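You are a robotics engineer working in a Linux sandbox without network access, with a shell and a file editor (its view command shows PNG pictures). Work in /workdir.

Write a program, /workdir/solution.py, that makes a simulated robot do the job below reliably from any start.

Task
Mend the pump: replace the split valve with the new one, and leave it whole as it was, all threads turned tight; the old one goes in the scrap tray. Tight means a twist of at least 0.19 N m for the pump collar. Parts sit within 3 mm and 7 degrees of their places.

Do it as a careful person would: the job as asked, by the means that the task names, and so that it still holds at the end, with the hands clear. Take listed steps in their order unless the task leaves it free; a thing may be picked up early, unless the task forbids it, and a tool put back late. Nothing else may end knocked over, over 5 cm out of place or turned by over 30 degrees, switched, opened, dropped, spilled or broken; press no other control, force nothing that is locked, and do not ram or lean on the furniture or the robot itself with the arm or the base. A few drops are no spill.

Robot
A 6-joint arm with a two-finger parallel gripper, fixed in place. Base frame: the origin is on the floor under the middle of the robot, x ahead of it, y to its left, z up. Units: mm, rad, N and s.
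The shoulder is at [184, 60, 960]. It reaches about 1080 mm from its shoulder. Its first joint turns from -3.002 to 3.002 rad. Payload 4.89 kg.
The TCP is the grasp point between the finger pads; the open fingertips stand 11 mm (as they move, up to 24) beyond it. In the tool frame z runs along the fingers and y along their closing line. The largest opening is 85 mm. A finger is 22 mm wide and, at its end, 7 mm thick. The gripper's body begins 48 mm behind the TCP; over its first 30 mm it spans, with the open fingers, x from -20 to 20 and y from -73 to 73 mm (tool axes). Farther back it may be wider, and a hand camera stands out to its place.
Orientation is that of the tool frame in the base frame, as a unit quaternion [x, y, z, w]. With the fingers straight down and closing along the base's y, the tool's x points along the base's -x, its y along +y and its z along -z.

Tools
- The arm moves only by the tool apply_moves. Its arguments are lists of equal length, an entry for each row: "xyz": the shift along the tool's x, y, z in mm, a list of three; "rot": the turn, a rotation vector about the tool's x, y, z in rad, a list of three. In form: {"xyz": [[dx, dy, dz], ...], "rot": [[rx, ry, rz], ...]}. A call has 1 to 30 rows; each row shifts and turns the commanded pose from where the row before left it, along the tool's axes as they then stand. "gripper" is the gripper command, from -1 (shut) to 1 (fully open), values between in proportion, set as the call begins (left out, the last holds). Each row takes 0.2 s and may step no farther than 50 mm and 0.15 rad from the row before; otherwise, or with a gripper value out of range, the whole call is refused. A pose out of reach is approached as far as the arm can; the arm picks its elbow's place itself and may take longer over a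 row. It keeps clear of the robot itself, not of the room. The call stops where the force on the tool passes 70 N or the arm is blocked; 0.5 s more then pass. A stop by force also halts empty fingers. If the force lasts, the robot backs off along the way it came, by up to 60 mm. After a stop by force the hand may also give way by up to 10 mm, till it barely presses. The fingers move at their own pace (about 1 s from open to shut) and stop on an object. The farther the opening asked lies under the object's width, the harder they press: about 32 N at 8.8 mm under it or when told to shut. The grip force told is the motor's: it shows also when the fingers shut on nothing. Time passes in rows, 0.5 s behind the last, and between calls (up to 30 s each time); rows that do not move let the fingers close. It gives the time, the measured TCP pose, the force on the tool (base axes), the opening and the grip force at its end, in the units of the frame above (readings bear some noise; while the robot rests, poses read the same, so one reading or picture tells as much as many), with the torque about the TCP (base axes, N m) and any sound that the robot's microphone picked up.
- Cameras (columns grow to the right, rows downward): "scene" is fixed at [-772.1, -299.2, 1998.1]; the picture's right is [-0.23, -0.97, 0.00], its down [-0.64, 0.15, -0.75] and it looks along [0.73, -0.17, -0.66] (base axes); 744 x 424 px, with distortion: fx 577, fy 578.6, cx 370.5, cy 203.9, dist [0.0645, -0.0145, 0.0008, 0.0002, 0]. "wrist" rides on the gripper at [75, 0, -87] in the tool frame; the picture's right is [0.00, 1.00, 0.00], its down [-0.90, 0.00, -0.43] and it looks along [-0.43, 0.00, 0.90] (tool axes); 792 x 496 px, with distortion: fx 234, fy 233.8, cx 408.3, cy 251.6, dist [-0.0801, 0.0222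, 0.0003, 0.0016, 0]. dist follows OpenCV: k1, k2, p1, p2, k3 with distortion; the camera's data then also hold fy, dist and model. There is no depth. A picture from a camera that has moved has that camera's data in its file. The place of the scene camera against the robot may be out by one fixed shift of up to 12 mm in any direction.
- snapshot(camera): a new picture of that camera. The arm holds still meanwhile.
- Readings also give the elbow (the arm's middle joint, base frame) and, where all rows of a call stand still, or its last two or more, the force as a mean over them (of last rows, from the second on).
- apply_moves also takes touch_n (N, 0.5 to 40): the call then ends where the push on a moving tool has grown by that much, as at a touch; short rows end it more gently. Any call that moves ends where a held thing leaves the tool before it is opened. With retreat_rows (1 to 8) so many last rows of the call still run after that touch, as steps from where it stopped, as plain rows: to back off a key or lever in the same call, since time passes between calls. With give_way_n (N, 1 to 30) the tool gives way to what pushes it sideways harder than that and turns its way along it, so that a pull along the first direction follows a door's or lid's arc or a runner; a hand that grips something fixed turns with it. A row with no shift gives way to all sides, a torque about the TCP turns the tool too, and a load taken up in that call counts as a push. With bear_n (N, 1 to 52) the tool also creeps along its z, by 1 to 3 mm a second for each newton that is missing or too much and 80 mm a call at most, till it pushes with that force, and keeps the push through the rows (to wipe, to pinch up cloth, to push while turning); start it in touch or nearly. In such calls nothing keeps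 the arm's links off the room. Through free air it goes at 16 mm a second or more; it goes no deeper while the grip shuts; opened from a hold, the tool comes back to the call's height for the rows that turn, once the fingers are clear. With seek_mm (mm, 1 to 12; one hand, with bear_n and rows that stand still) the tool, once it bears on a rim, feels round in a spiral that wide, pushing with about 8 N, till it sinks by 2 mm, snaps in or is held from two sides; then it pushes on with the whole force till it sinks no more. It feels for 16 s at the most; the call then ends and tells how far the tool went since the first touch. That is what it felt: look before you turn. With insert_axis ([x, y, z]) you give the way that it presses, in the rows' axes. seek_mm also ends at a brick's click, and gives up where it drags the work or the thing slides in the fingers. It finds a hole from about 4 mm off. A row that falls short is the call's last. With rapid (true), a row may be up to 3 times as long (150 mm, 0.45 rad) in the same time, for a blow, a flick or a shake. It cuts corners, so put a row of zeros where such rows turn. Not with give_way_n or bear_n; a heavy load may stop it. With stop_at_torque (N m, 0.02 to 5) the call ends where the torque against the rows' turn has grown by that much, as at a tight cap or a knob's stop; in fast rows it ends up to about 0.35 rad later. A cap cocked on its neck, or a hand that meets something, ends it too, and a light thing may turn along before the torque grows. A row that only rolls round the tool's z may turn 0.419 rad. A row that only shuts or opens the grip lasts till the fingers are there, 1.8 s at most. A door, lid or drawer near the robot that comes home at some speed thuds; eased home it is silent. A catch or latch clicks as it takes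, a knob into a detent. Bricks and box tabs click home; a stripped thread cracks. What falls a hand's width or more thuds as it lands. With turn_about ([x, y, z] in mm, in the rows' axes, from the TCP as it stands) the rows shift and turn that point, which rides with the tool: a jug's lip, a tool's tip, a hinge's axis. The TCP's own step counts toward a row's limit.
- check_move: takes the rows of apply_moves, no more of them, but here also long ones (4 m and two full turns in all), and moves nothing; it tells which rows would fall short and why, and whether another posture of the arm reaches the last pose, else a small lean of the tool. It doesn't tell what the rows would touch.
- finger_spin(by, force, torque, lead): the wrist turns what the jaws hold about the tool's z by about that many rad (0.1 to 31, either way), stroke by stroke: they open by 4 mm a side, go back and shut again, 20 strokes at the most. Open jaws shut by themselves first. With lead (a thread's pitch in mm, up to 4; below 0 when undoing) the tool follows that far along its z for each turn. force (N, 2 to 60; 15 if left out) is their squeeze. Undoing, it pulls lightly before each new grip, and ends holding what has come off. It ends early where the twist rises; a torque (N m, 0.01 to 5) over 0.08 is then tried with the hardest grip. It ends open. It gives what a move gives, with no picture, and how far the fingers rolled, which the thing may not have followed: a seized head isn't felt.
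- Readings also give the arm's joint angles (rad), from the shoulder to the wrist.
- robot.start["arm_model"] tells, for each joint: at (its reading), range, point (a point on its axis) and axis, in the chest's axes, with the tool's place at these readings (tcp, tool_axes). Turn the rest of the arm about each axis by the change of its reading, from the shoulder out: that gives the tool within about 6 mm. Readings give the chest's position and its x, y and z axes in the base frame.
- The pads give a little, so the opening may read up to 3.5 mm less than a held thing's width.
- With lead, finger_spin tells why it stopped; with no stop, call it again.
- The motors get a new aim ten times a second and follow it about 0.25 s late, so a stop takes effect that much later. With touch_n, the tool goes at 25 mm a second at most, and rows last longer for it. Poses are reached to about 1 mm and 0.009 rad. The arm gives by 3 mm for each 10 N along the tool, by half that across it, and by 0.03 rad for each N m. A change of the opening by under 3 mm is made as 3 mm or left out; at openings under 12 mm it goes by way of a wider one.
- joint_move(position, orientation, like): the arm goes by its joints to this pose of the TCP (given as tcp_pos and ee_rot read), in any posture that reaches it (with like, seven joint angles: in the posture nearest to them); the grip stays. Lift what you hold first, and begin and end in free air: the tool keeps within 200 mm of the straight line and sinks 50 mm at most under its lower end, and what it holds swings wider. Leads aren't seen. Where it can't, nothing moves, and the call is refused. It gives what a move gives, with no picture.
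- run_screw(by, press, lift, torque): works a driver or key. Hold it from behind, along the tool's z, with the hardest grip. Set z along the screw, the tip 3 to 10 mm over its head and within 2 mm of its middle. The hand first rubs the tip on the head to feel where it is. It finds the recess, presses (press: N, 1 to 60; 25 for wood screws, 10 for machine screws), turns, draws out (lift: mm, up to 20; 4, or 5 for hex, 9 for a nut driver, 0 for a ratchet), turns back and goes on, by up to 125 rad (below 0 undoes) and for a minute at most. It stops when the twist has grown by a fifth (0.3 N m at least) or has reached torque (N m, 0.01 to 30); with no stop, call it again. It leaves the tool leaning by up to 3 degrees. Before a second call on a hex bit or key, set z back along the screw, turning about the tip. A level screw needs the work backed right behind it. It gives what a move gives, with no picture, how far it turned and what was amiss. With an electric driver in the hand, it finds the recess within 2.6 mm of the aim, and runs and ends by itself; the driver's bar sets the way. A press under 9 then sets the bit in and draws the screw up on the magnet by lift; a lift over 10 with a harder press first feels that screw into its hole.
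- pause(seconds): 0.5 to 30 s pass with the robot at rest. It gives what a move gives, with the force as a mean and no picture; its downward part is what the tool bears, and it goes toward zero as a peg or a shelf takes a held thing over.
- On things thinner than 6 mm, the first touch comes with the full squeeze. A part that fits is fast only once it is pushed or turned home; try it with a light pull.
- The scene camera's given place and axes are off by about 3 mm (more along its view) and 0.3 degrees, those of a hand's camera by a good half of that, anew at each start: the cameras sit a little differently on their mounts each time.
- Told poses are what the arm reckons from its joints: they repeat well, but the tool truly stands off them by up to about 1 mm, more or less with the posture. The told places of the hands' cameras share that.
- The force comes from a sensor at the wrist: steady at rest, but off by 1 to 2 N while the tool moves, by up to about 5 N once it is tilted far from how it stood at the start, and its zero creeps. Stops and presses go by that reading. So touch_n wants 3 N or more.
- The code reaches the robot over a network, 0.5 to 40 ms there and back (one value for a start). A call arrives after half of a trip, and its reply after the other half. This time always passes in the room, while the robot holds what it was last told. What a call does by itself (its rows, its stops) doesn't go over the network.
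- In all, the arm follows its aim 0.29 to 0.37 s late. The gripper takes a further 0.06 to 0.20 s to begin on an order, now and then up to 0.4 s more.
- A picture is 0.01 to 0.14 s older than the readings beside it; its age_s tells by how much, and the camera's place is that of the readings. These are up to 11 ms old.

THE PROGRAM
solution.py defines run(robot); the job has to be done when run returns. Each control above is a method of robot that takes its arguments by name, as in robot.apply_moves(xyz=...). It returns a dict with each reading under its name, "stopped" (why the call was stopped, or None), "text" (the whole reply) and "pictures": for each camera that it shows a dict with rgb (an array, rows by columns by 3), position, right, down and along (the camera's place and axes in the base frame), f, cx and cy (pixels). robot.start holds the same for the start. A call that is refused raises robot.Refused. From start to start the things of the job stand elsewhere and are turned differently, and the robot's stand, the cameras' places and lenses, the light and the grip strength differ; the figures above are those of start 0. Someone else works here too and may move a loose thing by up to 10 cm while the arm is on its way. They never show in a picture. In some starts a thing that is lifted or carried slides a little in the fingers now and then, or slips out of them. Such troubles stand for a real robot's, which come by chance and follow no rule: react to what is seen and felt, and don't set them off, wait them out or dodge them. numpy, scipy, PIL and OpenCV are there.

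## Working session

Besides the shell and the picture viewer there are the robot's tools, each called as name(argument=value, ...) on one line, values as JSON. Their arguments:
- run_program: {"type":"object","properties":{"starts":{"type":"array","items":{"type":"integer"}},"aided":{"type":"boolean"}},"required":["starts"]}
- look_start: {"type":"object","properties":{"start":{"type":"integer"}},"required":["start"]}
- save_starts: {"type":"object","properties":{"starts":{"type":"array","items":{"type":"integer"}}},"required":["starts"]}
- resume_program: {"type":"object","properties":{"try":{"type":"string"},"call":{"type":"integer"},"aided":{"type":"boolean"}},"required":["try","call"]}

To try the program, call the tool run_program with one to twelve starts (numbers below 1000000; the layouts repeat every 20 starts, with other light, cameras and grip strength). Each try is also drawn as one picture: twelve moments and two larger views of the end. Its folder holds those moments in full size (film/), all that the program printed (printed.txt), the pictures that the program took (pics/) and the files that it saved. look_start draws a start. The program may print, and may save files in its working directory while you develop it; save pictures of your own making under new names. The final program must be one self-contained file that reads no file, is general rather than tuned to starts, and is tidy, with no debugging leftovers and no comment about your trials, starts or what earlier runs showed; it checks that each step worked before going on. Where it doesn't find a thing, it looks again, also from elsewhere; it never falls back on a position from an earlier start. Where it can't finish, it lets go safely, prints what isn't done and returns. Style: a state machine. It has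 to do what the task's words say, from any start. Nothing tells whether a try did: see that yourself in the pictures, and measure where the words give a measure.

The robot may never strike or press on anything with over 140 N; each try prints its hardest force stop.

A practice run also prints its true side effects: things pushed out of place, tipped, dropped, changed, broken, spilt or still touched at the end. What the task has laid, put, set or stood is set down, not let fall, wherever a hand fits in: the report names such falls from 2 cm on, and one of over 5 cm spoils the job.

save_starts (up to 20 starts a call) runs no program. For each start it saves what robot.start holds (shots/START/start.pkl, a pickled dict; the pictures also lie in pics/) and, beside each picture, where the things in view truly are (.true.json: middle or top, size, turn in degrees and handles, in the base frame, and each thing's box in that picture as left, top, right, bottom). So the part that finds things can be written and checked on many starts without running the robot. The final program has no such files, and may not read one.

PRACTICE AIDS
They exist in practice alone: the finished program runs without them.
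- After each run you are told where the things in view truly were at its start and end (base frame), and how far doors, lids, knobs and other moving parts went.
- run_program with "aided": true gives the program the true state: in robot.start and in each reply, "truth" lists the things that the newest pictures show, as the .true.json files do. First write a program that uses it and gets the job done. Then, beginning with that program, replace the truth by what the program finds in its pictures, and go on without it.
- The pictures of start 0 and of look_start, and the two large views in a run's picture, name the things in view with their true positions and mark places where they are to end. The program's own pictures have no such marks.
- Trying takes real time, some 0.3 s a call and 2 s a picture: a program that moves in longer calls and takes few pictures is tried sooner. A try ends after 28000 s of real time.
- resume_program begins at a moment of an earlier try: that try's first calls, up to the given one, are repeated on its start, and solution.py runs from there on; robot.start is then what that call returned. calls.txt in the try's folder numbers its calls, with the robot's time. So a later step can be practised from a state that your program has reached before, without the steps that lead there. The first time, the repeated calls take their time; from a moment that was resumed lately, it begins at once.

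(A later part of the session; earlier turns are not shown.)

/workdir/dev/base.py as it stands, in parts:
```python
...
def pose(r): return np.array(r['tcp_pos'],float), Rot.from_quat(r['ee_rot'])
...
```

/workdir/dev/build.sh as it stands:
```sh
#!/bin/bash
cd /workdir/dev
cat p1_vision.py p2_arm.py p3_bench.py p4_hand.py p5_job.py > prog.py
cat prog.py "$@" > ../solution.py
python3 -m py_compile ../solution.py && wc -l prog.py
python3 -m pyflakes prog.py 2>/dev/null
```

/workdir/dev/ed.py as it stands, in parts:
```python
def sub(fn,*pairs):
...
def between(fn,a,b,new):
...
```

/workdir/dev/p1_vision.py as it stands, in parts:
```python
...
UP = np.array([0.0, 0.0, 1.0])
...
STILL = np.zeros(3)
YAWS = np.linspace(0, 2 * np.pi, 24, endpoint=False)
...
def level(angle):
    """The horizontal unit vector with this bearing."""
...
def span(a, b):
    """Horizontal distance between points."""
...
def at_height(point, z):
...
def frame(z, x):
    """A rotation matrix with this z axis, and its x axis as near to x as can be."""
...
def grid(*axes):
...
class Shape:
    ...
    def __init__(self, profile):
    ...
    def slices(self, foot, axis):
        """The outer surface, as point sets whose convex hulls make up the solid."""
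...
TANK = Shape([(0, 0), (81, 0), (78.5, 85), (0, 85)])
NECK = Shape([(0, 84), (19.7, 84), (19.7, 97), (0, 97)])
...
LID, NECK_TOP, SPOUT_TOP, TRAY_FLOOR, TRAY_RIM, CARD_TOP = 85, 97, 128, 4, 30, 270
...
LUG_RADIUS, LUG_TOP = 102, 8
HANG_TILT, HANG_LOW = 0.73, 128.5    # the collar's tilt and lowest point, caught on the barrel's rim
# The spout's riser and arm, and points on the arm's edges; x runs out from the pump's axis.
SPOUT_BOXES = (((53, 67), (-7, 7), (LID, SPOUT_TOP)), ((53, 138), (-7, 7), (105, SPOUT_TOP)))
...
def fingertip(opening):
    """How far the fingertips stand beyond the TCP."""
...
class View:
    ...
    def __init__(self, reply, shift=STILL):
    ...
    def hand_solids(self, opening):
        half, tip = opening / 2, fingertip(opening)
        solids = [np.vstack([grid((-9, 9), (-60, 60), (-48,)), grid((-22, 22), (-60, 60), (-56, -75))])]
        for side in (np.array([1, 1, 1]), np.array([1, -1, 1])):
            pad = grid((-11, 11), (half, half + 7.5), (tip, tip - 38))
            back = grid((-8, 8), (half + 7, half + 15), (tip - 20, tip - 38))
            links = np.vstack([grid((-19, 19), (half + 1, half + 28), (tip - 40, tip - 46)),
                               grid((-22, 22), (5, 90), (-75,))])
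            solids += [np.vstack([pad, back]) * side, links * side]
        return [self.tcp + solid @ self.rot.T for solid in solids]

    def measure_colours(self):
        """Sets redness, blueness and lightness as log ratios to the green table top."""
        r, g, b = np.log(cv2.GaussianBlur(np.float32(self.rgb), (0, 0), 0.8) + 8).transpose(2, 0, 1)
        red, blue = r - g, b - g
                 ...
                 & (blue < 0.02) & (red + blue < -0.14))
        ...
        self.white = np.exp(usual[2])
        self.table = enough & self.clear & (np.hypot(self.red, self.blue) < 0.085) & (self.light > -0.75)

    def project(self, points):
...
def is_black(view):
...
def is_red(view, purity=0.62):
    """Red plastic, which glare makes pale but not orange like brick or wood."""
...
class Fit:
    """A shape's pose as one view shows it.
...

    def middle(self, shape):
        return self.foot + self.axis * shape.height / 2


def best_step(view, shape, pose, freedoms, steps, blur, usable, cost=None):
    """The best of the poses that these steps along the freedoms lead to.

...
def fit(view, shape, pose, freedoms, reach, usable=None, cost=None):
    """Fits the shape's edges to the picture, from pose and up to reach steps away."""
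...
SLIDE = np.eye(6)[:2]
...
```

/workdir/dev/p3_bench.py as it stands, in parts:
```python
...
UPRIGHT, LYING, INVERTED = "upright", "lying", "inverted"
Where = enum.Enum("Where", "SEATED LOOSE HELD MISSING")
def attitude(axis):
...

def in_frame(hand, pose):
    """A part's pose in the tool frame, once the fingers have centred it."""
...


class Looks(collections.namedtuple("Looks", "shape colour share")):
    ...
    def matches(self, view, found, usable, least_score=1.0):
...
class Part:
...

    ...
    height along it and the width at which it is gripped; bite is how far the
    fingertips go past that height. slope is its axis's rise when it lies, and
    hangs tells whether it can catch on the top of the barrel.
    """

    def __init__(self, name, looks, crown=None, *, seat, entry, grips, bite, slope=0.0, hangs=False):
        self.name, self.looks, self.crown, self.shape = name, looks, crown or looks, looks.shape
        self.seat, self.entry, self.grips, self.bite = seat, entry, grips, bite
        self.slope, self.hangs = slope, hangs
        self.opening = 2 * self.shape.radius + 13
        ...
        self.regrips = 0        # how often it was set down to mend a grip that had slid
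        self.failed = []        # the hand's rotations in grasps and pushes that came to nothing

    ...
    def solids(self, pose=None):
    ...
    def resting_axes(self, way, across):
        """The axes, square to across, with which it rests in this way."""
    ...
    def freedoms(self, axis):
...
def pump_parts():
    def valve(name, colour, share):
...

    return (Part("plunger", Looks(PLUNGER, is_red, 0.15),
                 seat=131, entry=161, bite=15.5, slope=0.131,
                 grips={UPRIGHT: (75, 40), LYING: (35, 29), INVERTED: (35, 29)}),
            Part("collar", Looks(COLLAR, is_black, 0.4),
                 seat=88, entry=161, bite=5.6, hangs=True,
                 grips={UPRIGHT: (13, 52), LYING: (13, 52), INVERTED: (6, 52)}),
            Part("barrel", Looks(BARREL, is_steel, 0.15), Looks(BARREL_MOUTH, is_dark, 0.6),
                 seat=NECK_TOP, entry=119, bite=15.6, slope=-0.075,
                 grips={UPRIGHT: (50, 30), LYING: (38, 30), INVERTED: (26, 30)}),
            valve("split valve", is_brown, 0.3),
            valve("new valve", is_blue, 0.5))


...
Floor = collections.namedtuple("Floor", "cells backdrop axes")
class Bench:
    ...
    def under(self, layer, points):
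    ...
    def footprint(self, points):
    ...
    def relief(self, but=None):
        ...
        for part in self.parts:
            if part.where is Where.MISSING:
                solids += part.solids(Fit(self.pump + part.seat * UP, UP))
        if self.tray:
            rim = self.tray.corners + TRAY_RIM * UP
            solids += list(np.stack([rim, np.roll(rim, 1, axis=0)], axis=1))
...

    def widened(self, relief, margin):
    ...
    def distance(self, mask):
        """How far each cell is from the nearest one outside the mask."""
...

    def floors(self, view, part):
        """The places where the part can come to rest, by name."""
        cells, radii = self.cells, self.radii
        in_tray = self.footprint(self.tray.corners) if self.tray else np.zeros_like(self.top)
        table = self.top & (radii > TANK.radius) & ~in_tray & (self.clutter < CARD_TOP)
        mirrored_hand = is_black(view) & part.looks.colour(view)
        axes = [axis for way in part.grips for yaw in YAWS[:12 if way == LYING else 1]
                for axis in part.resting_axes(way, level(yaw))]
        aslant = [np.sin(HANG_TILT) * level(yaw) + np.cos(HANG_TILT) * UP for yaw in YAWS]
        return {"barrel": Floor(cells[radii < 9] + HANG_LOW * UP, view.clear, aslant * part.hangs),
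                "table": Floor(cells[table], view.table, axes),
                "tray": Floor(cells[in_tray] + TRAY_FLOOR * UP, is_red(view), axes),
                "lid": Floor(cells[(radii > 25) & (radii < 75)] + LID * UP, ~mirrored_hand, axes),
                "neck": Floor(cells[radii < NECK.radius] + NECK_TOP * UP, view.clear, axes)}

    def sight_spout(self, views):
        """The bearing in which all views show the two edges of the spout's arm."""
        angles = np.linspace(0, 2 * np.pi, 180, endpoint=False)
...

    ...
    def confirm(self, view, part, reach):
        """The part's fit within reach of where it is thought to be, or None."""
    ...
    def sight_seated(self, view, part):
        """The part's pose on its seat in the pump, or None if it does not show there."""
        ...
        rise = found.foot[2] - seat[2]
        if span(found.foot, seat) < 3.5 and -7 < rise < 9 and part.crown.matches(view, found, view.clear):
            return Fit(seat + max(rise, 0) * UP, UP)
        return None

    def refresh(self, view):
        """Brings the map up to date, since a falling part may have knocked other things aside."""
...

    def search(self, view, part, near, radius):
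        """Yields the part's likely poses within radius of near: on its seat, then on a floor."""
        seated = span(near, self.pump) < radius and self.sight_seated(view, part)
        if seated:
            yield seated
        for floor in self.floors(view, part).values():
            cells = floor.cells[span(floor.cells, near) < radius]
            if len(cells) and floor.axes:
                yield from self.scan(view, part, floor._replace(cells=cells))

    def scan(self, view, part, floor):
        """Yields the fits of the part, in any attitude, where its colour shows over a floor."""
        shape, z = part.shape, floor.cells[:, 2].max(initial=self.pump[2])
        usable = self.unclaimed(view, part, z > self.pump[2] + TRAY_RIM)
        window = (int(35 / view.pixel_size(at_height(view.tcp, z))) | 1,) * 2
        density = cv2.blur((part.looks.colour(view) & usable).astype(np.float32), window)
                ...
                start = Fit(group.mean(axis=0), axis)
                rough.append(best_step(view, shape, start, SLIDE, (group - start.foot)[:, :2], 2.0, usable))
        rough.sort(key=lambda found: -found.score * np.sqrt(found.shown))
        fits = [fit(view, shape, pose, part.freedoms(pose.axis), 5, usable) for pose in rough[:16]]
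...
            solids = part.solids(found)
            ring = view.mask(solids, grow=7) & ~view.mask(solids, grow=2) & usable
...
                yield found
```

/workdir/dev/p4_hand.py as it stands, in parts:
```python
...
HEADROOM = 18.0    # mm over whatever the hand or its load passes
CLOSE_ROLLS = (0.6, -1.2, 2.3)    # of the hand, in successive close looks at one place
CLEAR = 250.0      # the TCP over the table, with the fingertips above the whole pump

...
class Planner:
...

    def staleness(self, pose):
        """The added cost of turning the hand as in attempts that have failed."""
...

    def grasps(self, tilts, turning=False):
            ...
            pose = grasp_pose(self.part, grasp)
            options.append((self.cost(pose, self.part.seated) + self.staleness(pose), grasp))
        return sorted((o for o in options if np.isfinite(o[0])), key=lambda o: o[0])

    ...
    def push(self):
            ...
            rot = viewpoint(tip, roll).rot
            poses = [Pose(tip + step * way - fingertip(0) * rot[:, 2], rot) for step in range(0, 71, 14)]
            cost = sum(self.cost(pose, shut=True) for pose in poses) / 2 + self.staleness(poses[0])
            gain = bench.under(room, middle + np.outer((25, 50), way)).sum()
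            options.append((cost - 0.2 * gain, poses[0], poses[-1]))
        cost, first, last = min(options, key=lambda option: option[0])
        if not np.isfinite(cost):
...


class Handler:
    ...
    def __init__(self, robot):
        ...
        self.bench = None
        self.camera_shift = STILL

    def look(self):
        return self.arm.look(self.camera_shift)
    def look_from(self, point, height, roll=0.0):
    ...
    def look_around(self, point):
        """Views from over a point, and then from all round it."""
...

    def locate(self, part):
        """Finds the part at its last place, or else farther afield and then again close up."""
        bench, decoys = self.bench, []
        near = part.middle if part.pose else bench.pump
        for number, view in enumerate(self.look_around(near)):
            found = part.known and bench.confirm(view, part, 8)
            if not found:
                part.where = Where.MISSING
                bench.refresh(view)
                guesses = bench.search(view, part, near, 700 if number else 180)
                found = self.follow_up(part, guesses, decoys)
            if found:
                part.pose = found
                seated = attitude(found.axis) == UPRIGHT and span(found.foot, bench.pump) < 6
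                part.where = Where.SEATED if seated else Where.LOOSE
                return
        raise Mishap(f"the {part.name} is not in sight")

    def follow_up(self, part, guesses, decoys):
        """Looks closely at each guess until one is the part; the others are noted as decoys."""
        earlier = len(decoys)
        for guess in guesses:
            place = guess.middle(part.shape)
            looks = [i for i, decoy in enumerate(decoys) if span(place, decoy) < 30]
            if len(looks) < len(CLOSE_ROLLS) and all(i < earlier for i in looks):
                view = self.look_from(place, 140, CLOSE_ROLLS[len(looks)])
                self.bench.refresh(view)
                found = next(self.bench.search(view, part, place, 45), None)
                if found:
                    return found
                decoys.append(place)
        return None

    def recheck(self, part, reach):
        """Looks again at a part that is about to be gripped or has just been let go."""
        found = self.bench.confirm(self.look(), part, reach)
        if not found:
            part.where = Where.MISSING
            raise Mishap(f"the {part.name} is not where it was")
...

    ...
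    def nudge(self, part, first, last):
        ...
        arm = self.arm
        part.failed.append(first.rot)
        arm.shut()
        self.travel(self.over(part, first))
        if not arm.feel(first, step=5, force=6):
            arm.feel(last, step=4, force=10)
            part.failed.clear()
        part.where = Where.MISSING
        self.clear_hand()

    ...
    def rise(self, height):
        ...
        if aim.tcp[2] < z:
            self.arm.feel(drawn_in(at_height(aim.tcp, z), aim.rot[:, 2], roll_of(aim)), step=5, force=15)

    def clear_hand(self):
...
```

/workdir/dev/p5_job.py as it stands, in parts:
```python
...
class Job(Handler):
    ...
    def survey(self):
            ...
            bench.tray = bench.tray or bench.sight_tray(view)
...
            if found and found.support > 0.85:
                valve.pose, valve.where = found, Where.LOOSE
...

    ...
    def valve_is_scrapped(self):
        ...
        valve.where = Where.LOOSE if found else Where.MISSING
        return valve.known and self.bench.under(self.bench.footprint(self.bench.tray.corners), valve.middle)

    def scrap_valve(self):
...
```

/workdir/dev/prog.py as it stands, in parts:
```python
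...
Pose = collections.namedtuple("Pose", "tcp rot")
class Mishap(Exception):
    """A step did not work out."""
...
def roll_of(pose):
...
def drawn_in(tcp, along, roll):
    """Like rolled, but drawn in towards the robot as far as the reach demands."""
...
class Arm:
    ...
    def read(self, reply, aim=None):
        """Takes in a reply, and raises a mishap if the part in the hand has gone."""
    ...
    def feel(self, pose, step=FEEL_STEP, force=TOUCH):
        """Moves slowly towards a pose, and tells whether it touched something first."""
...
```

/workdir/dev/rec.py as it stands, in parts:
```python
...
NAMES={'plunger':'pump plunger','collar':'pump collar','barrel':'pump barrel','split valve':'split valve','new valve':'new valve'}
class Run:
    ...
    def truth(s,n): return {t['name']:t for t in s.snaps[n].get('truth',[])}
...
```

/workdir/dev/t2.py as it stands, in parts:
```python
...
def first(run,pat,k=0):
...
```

```bash
cd /workdir/dev; cat > t6.py <<'EOF'
from ed import *
sub('p1_vision.py','''    def middle(self, shape):
        return self.foot + self.axis * shape.height / 2
''','''    def middle(self, shape):
        return self.foot + self.axis * shape.height / 2

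    def clarity(self):
        return self.score * self.support * self.shown
''')
between('p3_bench.py','    def floors(self, view, part):','    def sight_spout','''    def floors(self, view, part):
        """The places where the part can come to rest, by name."""
        cells, radii, red = self.cells, self.radii, is_red(view)
        in_tray = self.footprint(self.tray.corners) if self.tray else np.zeros_like(self.top)
        by_rim = self.widened(np.float32(in_tray), 30) > (self.distance(in_tray) > 30)
        table = self.top & (radii > TANK.radius) & ~in_tray & (self.clutter < CARD_TOP)
        mirrored_hand = is_black(view) & part.looks.colour(view)
        axes = [axis for way in part.grips for yaw in YAWS[:12 if way == LYING else 1]
                for axis in part.resting_axes(way, level(yaw))]
        return {"table": Floor(cells[table], view.table, axes),
                "tray": Floor(cells[in_tray] + TRAY_FLOOR * UP, red, axes),
                "rim": Floor(cells[by_rim] + TRAY_FLOOR / 2 * UP, view.table | red, sloping(part.leans)),
                "lid": Floor(cells[(radii > 25) & (radii < 75)] + LID * UP, ~mirrored_hand, axes),
                "neck": Floor(cells[radii < NECK.radius] + NECK_TOP * UP, view.clear, axes),
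                "barrel": Floor(cells[radii < 9] + HANG_LOW * UP, view.clear, sloping(part.hangs))}

''')
between('p3_bench.py','    def search(self, view, part, near, radius):','        shape, z = part.shape','''    def search(self, view, part, near, radius):
        """Yields the part's likely poses within radius of near: on its seat, then the clearest first."""
        seated = span(near, self.pump) < radius and self.sight_seated(view, part)
        if seated:
            yield seated
        fits = []
        for floor in self.floors(view, part).values():
            cells = floor.cells[span(floor.cells, near) < radius]
            if len(cells) and floor.axes:
                fits += self.scan(view, part, floor._replace(cells=cells))
        yield from sorted(fits, key=Fit.clarity, reverse=True)

    def scan(self, view, part, floor):
        """Yields the fits of the part, in any attitude, where its colour shows over a floor."""
''')
sub('p3_bench.py','''        fits = [fit(view, shape, pose, part.freedoms(pose.axis), 5, usable) for pose in rough[:16]]
        for found in sorted(fits, key=lambda found: -found.score * found.support * found.shown):
''','''        for pose in rough[:16]:
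            found = fit(view, shape, pose, part.freedoms(pose.axis), 5, usable)
''',
'''def in_frame(hand, pose):''','''def sloping(slopes):
    """Axes of every bearing that rise at these angles."""
    return [np.cos(slope) * level(yaw) + np.sin(slope) * UP for slope in slopes for yaw in YAWS]


def in_frame(hand, pose):''',
'''    fingertips go past that height. slope is its axis's rise when it lies, and
    hangs tells whether it can catch on the top of the barrel.
''','''    fingertips go past that height. slope is its axis's rise when it lies; leans
    and hangs are the rises with which it can rest on the tray's rim and the barrel's.
''',
'slope=0.0, hangs=False):','slope=0.0, leans=(), hangs=()):',
'self.slope, self.hangs = slope, hangs','self.slope, self.leans, self.hangs = slope, leans, hangs',
'hangs=True,','hangs=(0.84,),',
'bite=15.5, slope=0.131,','bite=15.5, slope=0.131, leans=(-0.4, 0.55),',
'bite=15.6, slope=-0.075,','bite=15.6, slope=-0.075, leans=(-0.7, -0.47, 0.42, 0.7),',
'is_brown, 0.3)','is_brown, 0.22)',
'''                solids += part.solids(Fit(self.pump + part.seat * UP, UP))
''','''                solids += part.solids(Fit(self.pump + part.seat * UP, UP))
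                solids += TANK.slices(self.pump + part.shape.height * UP, UP)    # it may stand on the lid
''',
"# the hand's rotations in grasps and pushes that came to nothing","# the orientations of grasps and pushes that left it where it is")
sub('p1_vision.py','''HANG_TILT, HANG_LOW = 0.73, 128.5    # the collar's tilt and lowest point, caught on the barrel's rim
''','''HANG_LOW = 128.5    # the collar's lowest point when it has caught on the barrel's rim
''')
sub('p5_job.py','''            found = not valve.known and next(bench.scan(view, valve, bench.floors(view, valve)["table"]), None)
''','''            fits = () if valve.known else bench.scan(view, valve, bench.floors(view, valve)["table"])
            found = max(fits, key=Fit.clarity, default=None)
''')
between('p4_hand.py','    def locate(self, part):','    def recheck(self','''    def locate(self, part):
        """Finds the part at its last place, or else farther afield and then again close up."""
        bench, decoys = self.bench, []
        near = part.middle if part.pose else bench.pump
        for number, view in enumerate(self.look_around(near)):
            found = part.known and bench.confirm(view, part, 8)
            if not found:
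                part.where = Where.MISSING
                bench.refresh(view)
                for guess in bench.search(view, part, near, 700 if number else 180):
                    place = guess.middle(part.shape)
                    if not found and all(np.linalg.norm(place - decoy) > 30 for decoy in decoys):
                        found = self.follow_up(part, place)
                        decoys.append(place)
                    if found:
                        break
            if found:
                part.pose = found
                seated = attitude(found.axis) == UPRIGHT and span(found.foot, bench.pump) < 6
                part.where = Where.SEATED if seated else Where.LOOSE
                if span(part.middle, near) > 15:
                    part.failed.clear()
                return
        raise Mishap(f"the {part.name} is not in sight")

    def follow_up(self, part, place):
        """The part's fit near a guessed place, if two views from different sides agree on it."""
        for roll in itertools.islice(self.close_rolls, 3):
            view = self.look_from(place, 140, roll)
            self.bench.refresh(view)
            found = next(self.bench.search(view, part, place, 60), None)
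            if found:
                place, before = found.middle(part.shape), place
                if np.linalg.norm(place - before) < 12:
                    return found
        return None

'''.replace("if not found and all(","if all("))
sub('p4_hand.py','''CLOSE_ROLLS = (0.6, -1.2, 2.3)    # of the hand, in successive close looks at one place
''','',
'''        self.camera_shift = STILL
''','''        self.camera_shift = STILL
        self.close_rolls = itertools.cycle((0.7, -1.4, 2.4, -0.7, 1.5, -2.4, 0.3))
''',
'''    def staleness(self, pose):
        """The added cost of turning the hand as in attempts that have failed."""
        return 8 * sum(np.trace(rot.T @ pose.rot) > 2.6 for rot in self.part.failed)
''','''    def staleness(self, rot):
        """The added cost of an orientation like those of attempts that have failed."""
        return 8 * sum(np.trace(failed.T @ rot) > 2.6 for failed in self.part.failed)
''',
'self.staleness(pose), grasp','self.staleness(pose.rot), grasp',
'self.staleness(poses[0])','self.staleness(frame(UP, way))',
'''        part.failed.append(first.rot)
''','''        part.failed.append(frame(UP, last.tcp - first.tcp))
''',
'''            arm.feel(last, step=4, force=10)
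            part.failed.clear()
''','''            arm.feel(last, step=4, force=10)
''')
EOF
python3 t6.py; ./build.sh harness.py; cat > t5.py <<'EOF'
from rec import *
import time
for run,name,ns in (('029_start68','barrel',(134,142,145)),('029_start61','barrel',(155,158,161,164,177,180)),('025_start58','barrel',(144,148,151,183,186)),('025_start42','collar',(52,54)),('024_start53','barrel',(158,161,164))):
  R=Run(run)
  for n in sorted({min(R.states,key=lambda k:abs(k-n)) for n in ns}):
    b,P=R.bench(n); p=P[name]; t=R.truth(n).get(NAMES[name]); v=R.view(n)
    if not t: print(n,'hidden'); continue
    t0=time.time(); f=next(b.search(v,p,np.array(t['centre']),100),None)
    print(run,n,f and f'err {(f.middle(p.shape)-t["centre"]).round()} tilt {np.degrees(np.arccos(f.axis[2])):.0f} sc {f.score:.2f} su {f.support:.2f}','true tilt',t['tilt'],f'{time.time()-t0:.1f}s')
EOF
python3 t5.py 2>&1 | tail -20
```

```text
1642 prog.py
029_start68 134 err [-1. -0.  0.] tilt 0 sc 1.29 su 0.75 true tilt 0 4.7s
029_start68 142 err [-0.  0.  0.] tilt 0 sc 1.32 su 0.81 true tilt 0 5.5s
029_start68 145 err [-0.  0.  0.] tilt 0 sc 1.36 su 0.80 true tilt 0 4.4s
029_start61 155 err [14. 11. -2.] tilt 117 sc 1.46 su 0.67 true tilt 117 6.1s
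029_start61 158 None true tilt 117 6.4s
029_start61 161 err [12. 17.  1.] tilt 66 sc 1.36 su 0.74 true tilt 117 5.0s
029_start61 164 None true tilt 117 0.1s
029_start61 177 err [-1.  1. -2.] tilt 117 sc 1.44 su 0.84 true tilt 117 7.7s
029_start61 180 err [ 5. 12.  2.] tilt 130 sc 1.26 su 0.68 true tilt 117 13.0s
025_start58 144 err [-0.  1. -0.] tilt 66 sc 1.33 su 0.79 true tilt 57 6.2s
025_start58 147 err [-51. -16.   1.] tilt 130 sc 1.43 su 0.71 true tilt 57 7.0s
025_start58 150 err [-22.  11.  -3.] tilt 117 sc 1.37 su 0.66 true tilt 57 4.3s
025_start58 183 err [-2.  1.  4.] tilt 50 sc 1.68 su 0.82 true tilt 57 7.3s
025_start58 186 err [1. 1. 4.] tilt 50 sc 1.38 su 0.83 true tilt 57 12.6s
025_start42 52 err [ 1.  0. -1.] tilt 42 sc 2.16 su 1.00 true tilt 42 3.5s
025_start42 54 err [-0.  0. -1.] tilt 42 sc 1.88 su 0.98 true tilt 42 4.6s
024_start53 158 err [-25.  38.  13.] tilt 117 sc 1.14 su 0.67 true tilt 94 5.0s
024_start53 161 err [-1. -0.  1.] tilt 94 sc 1.31 su 0.81 true tilt 94 6.0s
024_start53 164 None true tilt 94 6.0s
```

```bash
cd /workdir/dev; sed -i 's/leans=(-0.7, -0.47, 0.42, 0.7)/leans=(-0.7, -0.47, 0.4, 0.6)/' p3_bench.py; for s in 68 64 67 61; do grep -A4 -E "(barrel|valve) slipped" ../runs/029_start$s/log.txt | head -5 | cut -c1-70; done; python3 mkresume.py 029_start64 83 SCRAP_VALVE 'pass'; ./build.sh harness.py resume.py
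```

```text
M BARREL_OFF @127 the barrel slipped out of the fingers
 128 t351 apply 12 {'touch_n': 15} (405.7 -492.0 990.5) j0.01 F(1 0 -0
S BARREL_OFF
 129 t352 apply 3  (405.7 -492.0 990.4) j0.01 F(0 -0 -1) Tz0.00 op52.4
 130 t353 apply 3  (405.5 -491.5 909.9) j-0.00 F(0 0 0) Tz0.02 op52.4 
M SCRAP_VALVE @72 the split valve slipped out of the fingers
 73 t249 apply 17 {'touch_n': 15} (418.5 -646.1 989.4) j-0.02 F(0 0 -1
S SCRAP_VALVE
 74 t250 apply 3  (418.5 -646.0 989.2) j0.00 F(-0 0 -1) Tz0.01 op32.8 
 75 t251 apply 3  (418.7 -646.6 909.7) j0.00 F(1 0 -1) Tz0.02 op32.8 0
M BARREL_OFF @119 the barrel slipped out of the fingers
 120 t311 apply 11 {'touch_n': 15} (492.2 -686.1 989.5) j0.81 F(-0 0 0
S BARREL_OFF
 121 t314 apply 9  (492.4 -685.5 990.1) j0.01 F(-0 1 -0) Tz-0.01 op52.
 122 t315 apply 3  (492.1 -685.7 909.8) j0.00 F(0 1 0) Tz0.01 op51.9 0
M BARREL_OFF @151 the barrel slipped out of the fingers
 152 t424 apply 13 {'touch_n': 15} (356.0 -688.8 989.5) j0.03 F(-1 0 -
S BARREL_OFF
 153 t425 apply 3  (356.1 -689.2 989.7) j0.00 F(0 0 0) Tz0.00 op52.5 0
 154 t427 apply 3  (356.1 -688.5 909.6) j0.00 F(0 0 1) Tz0.02 op52.5 0
{'plunger': ('LOOSE', array([ 137., -663.,  740.])), 'collar': ('LOOSE', array([ 159., -786.,  740.])), 'barrel': ('LOOSE', array([ 323., -521.,  740.])), 'split valve': ('MISSING', array([ 419., -646.,  870.])), 'new valve': ('LOOSE', array([ 609., -704.,  740.]))}
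1642 prog.py
```

resume_program(try="029_start64", call=73, aided=true)

```text
start 64: the program ran to its end; ended at 683 s after 196 calls; force stops 0; side effects: none; picture: runs/030_start64/film.png
truly, at the start (base frame, mm): new valve middle [610.0, -703.0, 757.0], turned 109.0 degrees; pump barrel middle [520.0, -595.0, 869.0], turned 180.0 degrees; pump plunger middle [520.0, -595.0, 904.0], turned 180.0 degrees; pump collar middle [520.0, -595.0, 838.0], turned 180.0 degrees; plunger top middle [520.0, -595.0, 939.0], turned 180.0 degrees; spump scrap top [318.0, -680.0, 744.0], turned -172.0 degrees
truly, at the end (base frame, mm): pump barrel middle [520.0, -594.0, 869.0], turned -178.0 degrees; pump plunger middle [520.0, -595.0, 904.0], turned -180.0 degrees; pump collar middle [520.0, -595.0, 838.0], turned -175.0 degrees; plunger top middle [520.0, -595.0, 939.0], turned -180.0 degrees; split valve middle [318.0, -679.0, 754.0], turned -60.0 degrees; spump scrap top [318.0, -680.0, 744.0], turned -172.0 degrees; scrap tray middle [318.0, -680.0, 755.0], turned -172.0 degrees; plunger rest middle [790.0, -665.0, 754.0], turned 180.0 degrees
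Trying to put the split valve in the scrap tray: the split valve is not where it was.
Trying to put the split valve in the scrap tray: the split valve is not where it was.
The pump is mended and the split valve is in the scrap tray.
calls 196 clock 683.1
```

```bash
cd /workdir/dev; python3 mkresume.py 029_start68 131 BARREL_OFF 'pass' >/dev/null; ./build.sh harness.py resume.py
```

```text
1642 prog.py
```

resume_program(try="029_start68", call=128, aided=true)

```text
start 68: the program ran to its end; ended at 691 s after 151 calls; force stops 0; side effects: none; picture: runs/031_start68/film.png
truly, at the start (base frame, mm): new valve middle [770.0, -453.0, 757.0], turned 24.0 degrees; pump barrel middle [520.0, -495.0, 869.0], turned 180.0 degrees; pump plunger middle [520.0, -495.0, 904.0], turned 180.0 degrees; pump collar middle [520.0, -495.0, 838.0], turned 180.0 degrees; plunger top middle [520.0, -495.0, 939.0], turned 180.0 degrees; spump scrap top [222.0, -586.0, 744.0], turned -160.0 degrees
truly, at the end (base frame, mm): pump barrel middle [519.0, -495.0, 869.0], turned 175.0 degrees; pump plunger middle [519.0, -495.0, 904.0], turned 9.0 degrees; pump collar middle [520.0, -495.0, 838.0], turned -179.0 degrees; plunger top middle [519.0, -495.0, 939.0], turned 8.0 degrees; split valve middle [222.0, -585.0, 761.0], turned 150.0 degrees; spump scrap top [222.0, -586.0, 744.0], turned -160.0 degrees; plunger rest middle [790.0, -565.0, 754.0], turned 180.0 degrees; scrap tray middle [222.0, -586.0, 755.0], turned -160.0 degrees
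Trying to put the barrel back: the barrel is not where it was.
The pump is mended and the split valve is in the scrap tray.
calls 151 clock 691.3
```

```bash
cd /workdir/dev; python3 mkresume.py 029_start67 123 BARREL_OFF 'pass' >/dev/null; ./build.sh harness.py resume.py
```

```text
1642 prog.py
```

resume_program(try="029_start67", call=120, aided=true)

```text
start 67: the program ran to its end; ended at 1032 s after 239 calls; force stops 0; side effects: none; picture: runs/032_start67/film.png
truly, at the start (base frame, mm): new valve middle [743.0, -543.0, 757.0], turned 129.0 degrees; pump barrel middle [570.0, -545.0, 869.0], turned 180.0 degrees; pump plunger middle [570.0, -545.0, 904.0], turned 180.0 degrees; pump collar middle [570.0, -545.0, 838.0], turned 180.0 degrees; plunger top middle [570.0, -545.0, 939.0], turned 180.0 degrees; spump scrap top [339.0, -684.0, 744.0], turned 175.0 degrees
truly, at the end (base frame, mm): new valve middle [743.0, -543.0, 757.0], turned 129.0 degrees; pump barrel middle [533.0, -635.0, 772.0], turned 141.0 degrees; pump plunger middle [362.0, -529.0, 773.0], turned 165.0 degrees; pump collar middle [234.0, -533.0, 749.0], turned -18.0 degrees; plunger top middle [362.0, -529.0, 808.0], turned 165.0 degrees; split valve middle [570.0, -545.0, 842.0], turned 180.0 degrees; spump scrap top [339.0, -684.0, 744.0], turned 175.0 degrees; scrap tray middle [339.0, -684.0, 755.0], turned 175.0 degrees; plunger rest middle [840.0, -615.0, 754.0], turned 180.0 degrees; sauce pump leaflet middle [901.0, -842.0, 873.0], turned -166.0 degrees
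Trying to lift the barrel off: something is in the way of the barrel.
Trying to lift the barrel off: something is in the hand's way.
Trying to lift the barrel off: something is in the hand's way.
Trying to lift the barrel off: something is in the hand's way.
Trying to lift the barrel off: the barrel cannot be gripped from above.
Trying to lift the barrel off: something is in the hand's way.
Trying to lift the barrel off: something is in the hand's way.
Trying to lift the barrel off: something is in the hand's way.
Trying to lift the barrel off: something is in the hand's way.
Not done: lift the barrel off; put the split valve in the scrap tray; fit the new valve; put the barrel back; put the collar back; tighten the collar; put the plunger back; check the finished work.
calls 239 clock 1031.7
```

```bash
cd /workdir/dev; python3 mkresume.py 029_start61 155 BARREL_OFF 'pass' >/dev/null; ./build.sh harness.py resume.py
```

```text
1642 prog.py
```

resume_program(try="029_start61", call=152, aided=true)

```text
start 61: the program ran to its end; ended at 899 s after 198 calls; force stops 0; side effects: none; picture: runs/033_start61/film.png
truly, at the start (base frame, mm): new valve middle [632.0, -470.0, 757.0], turned -155.0 degrees; pump barrel middle [570.0, -595.0, 869.0], turned 180.0 degrees; pump plunger middle [570.0, -595.0, 904.0], turned 180.0 degrees; pump collar middle [570.0, -595.0, 838.0], turned 180.0 degrees; plunger top middle [570.0, -595.0, 939.0], turned 180.0 degrees; spump scrap top [399.0, -704.0, 744.0], turned -171.0 degrees
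truly, at the end (base frame, mm): pump barrel middle [569.0, -595.0, 869.0], turned -9.0 degrees; pump plunger middle [570.0, -595.0, 904.0], turned 179.0 degrees; pump collar middle [570.0, -595.0, 838.0], turned -180.0 degrees; plunger top middle [570.0, -595.0, 939.0], turned 179.0 degrees; split valve middle [401.0, -710.0, 761.0], turned 165.0 degrees; spump scrap top [402.0, -710.0, 744.0], turned -173.0 degrees; scrap tray middle [402.0, -710.0, 755.0], turned -173.0 degrees; plunger rest middle [840.0, -665.0, 754.0], turned 180.0 degrees; sauce pump leaflet middle [772.0, -882.0, 873.0], turned 177.0 degrees
The pump is mended and the split valve is in the scrap tray.
calls 198 clock 898.5
```

```bash
cd /workdir/dev; ./build.sh; awk 'length>104{print FILENAME":"FNR": "length}' p[1-5]_*.py; python3 - <<'EOF'
import ast,re,collections
s=open('prog.py').read(); t=ast.parse(s)
names=[n.name for n in ast.walk(t) if isinstance(n,(ast.FunctionDef,ast.ClassDef))]+[x.id for n in t.body if isinstance(n,ast.Assign) for tg in n.targets for x in ast.walk(tg) if isinstance(x,ast.Name)]+[n.attr for n in ast.walk(t) if isinstance(n,ast.Attribute) and isinstance(n.ctx,ast.Store)]
print([n for n in set(names) if len(re.findall(r'\b'+n+r'\b',s,re.I))<2])
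EOF
grep -n -i -E 'truth|trial|debug|open\(|start [0-9]' prog.py; grep -h -B12 -m1 "barrel is not where" ../runs/031_start68/log.txt ../runs/027_start42/log.txt | grep -E '^(V|M|S)' | cut -c1-150
```

```text
1642 prog.py
p1_vision.py:207: 105
p3_bench.py:47: 108
p3_bench.py:185: 106
p3_bench.py:230: 105
p3_bench.py:282: 106
p3_bench.py:298: 105
p3_bench.py:322: 108
p3_bench.py:328: 105
p4_hand.py:138: 105
p4_hand.py:139: 105
p4_hand.py:388: 105
p5_job.py:213: 108
[]
V confirm @64 new valve OK (519.0 -495.2 822.4) ax(0.00 0.00 1.00) sc1.90 su1.00 col0.99 err(0.0 -0.2 -2.6) truetilt 0 0.1s
S BARREL_ON
V confirm @68 barrel OK (334.6 -473.8 740.1) ax(-0.00 -0.00 1.00) sc1.60 su0.93 col0.77 err(-1.5 1.2 0.1) truetilt 0 0.1s
V confirm @72 barrel NO (338.2 -483.5 740.1) ax(-0.00 -0.00 1.00) sc0.16 su0.08 col0.04 err(22.1 44.5 0.1) truetilt 0 0.1s
M BARREL_ON @72 the barrel is not where it was
V confirm @99 new valve OK (568.5 -494.4 821.9) ax(0.00 0.00 1.00) sc1.84 su1.00 col0.97 err(-1.5 1.6 -3.1) truetilt 0 0.1s
S BARREL_ON
V confirm @103 barrel OK (225.3 -521.9 739.7) ax(-0.00 0.00 1.00) sc1.70 su0.96 col0.67 err(-0.7 2.2 -0.3) truetilt 0 0.1s
V confirm @107 barrel NO (232.8 -526.5 739.7) ax(-0.00 0.00 1.00) sc0.09 su0.05 col0.01 err(-23.2 74.6 -0.3) truetilt 0 0.1s
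M BARREL_ON @107 the barrel is not where it was
```

```bash
cd /workdir/dev; cat > t6.py <<'EOF'
from ed import *
sub('p1_vision.py','''        solids = [np.vstack([grid((-9, 9), (-60, 60), (-48,)), grid((-22, 22), (-60, 60), (-56, -75))])]
''','''        solids = [np.vstack([grid((-9, 9), (-60, 60), (-48,)),
                             grid((-22, 22), (-60, 60), (-56, -75))])]
''','''        self.table = enough & self.clear & (np.hypot(self.red, self.blue) < 0.085) & (self.light > -0.75)
''','''        tint = np.hypot(self.red, self.blue)
        self.table = enough & self.clear & (tint < 0.085) & (self.light > -0.75)
''')
sub('p3_bench.py','''    def __init__(self, name, looks, crown=None, *, seat, entry, grips, bite, slope=0.0, leans=(), hangs=()):
''','''    def __init__(self, name, looks, crown=None, *, seat, entry, grips, bite,
                 slope=0.0, leans=(), hangs=()):
''','''            if part.where is Where.MISSING:
                solids += part.solids(Fit(self.pump + part.seat * UP, UP))
                solids += TANK.slices(self.pump + part.shape.height * UP, UP)    # it may stand on the lid
''','''            if part.where is Where.MISSING:    # it may be on its seat, or anywhere on the lid
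                solids += part.solids(Fit(self.pump + part.seat * UP, UP))
                solids += TANK.slices(self.pump + part.shape.height * UP, UP)
''','''                "rim": Floor(cells[by_rim] + TRAY_FLOOR / 2 * UP, view.table | red, sloping(part.leans)),
''','''                "rim": Floor(cells[by_rim] + 2 * UP, view.table | red, sloping(part.leans)),
''','''        if span(found.foot, seat) < 3.5 and -7 < rise < 9 and part.crown.matches(view, found, view.clear):
''','''        in_place = span(found.foot, seat) < 3.5 and -7 < rise < 9
        if in_place and part.crown.matches(view, found, view.clear):
''','''        """Yields the part's likely poses within radius of near: on its seat, then the clearest first."""
''','''        """Yields the part's likely poses within radius of near: its seat, then the clearest."""
''','''                rough.append(best_step(view, shape, start, SLIDE, (group - start.foot)[:, :2], 2.0, usable))
''','''                steps = (group - start.foot)[:, :2]
                rough.append(best_step(view, shape, start, SLIDE, steps, 2.0, usable))
''','''            if part.looks.matches(view, found, usable) and floor.backdrop[ring].sum() > 0.5 * ring.sum():
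''','''            on_floor = floor.backdrop[ring].sum() > 0.5 * ring.sum()
            if on_floor and part.looks.matches(view, found, usable):
''')
sub('p4_hand.py','''            poses = [Pose(tip + step * way - fingertip(0) * rot[:, 2], rot) for step in range(0, 71, 14)]
            cost = sum(self.cost(pose, shut=True) for pose in poses) / 2 + self.staleness(frame(UP, way))
            gain = bench.under(room, middle + np.outer((25, 50), way)).sum()
            options.append((cost - 0.2 * gain, poses[0], poses[-1]))
''','''            tcp = tip - fingertip(0) * rot[:, 2]
            poses = [Pose(tcp + step * way, rot) for step in np.linspace(0, 70, 6)]
            cost = sum(self.cost(pose, shut=True) for pose in poses) / 2
            gain = bench.under(room, middle + np.outer((25, 50), way)).sum()
            options.append((cost + self.staleness(frame(UP, way)) - 0.2 * gain, poses[0], poses[-1]))
''','''            self.arm.feel(drawn_in(at_height(aim.tcp, z), aim.rot[:, 2], roll_of(aim)), step=5, force=15)
''','''            goal = drawn_in(at_height(aim.tcp, z), aim.rot[:, 2], roll_of(aim))
            self.arm.feel(goal, step=5, force=15)
''')
between('p4_hand.py','    def locate(self, part):','    def follow_up(self','''    def locate(self, part):
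        """Finds the part at its last place, or else farther afield and then again close up."""
        bench, decoys = self.bench, []
        near = part.middle if part.pose else bench.pump
        for number, view in enumerate(self.look_around(near)):
            found = part.known and bench.confirm(view, part, 8)
            if not found:
                part.where = Where.MISSING
                bench.refresh(view)
                guesses = bench.search(view, part, near, 700 if number else 180)
                found = self.sift(part, guesses, decoys)
            if found:
                part.pose = found
                seated = attitude(found.axis) == UPRIGHT and span(found.foot, bench.pump) < 6
                part.where = Where.SEATED if seated else Where.LOOSE
                if span(part.middle, near) > 15:
                    part.failed.clear()
                return
        raise Mishap(f"the {part.name} is not in sight")

    def sift(self, part, guesses, decoys):
        """Follows up each guess until one is the part; the others are noted as decoys."""
        for guess in guesses:
            place = guess.middle(part.shape)
            if all(np.linalg.norm(place - decoy) > 30 for decoy in decoys):
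                found = self.follow_up(part, place)
                if found:
                    return found
                decoys.append(place)
        return None

''')
sub('p5_job.py','''        return valve.known and self.bench.under(self.bench.footprint(self.bench.tray.corners), valve.middle)
''','''        inside = self.bench.footprint(self.bench.tray.corners)
        return valve.known and self.bench.under(inside, valve.middle)
''')
EOF
python3 t6.py; ./build.sh harness.py drops.py; awk 'length>104{print FILENAME":"FNR": "length}' p[1-5]_*.py
```

```text
1657 prog.py
```

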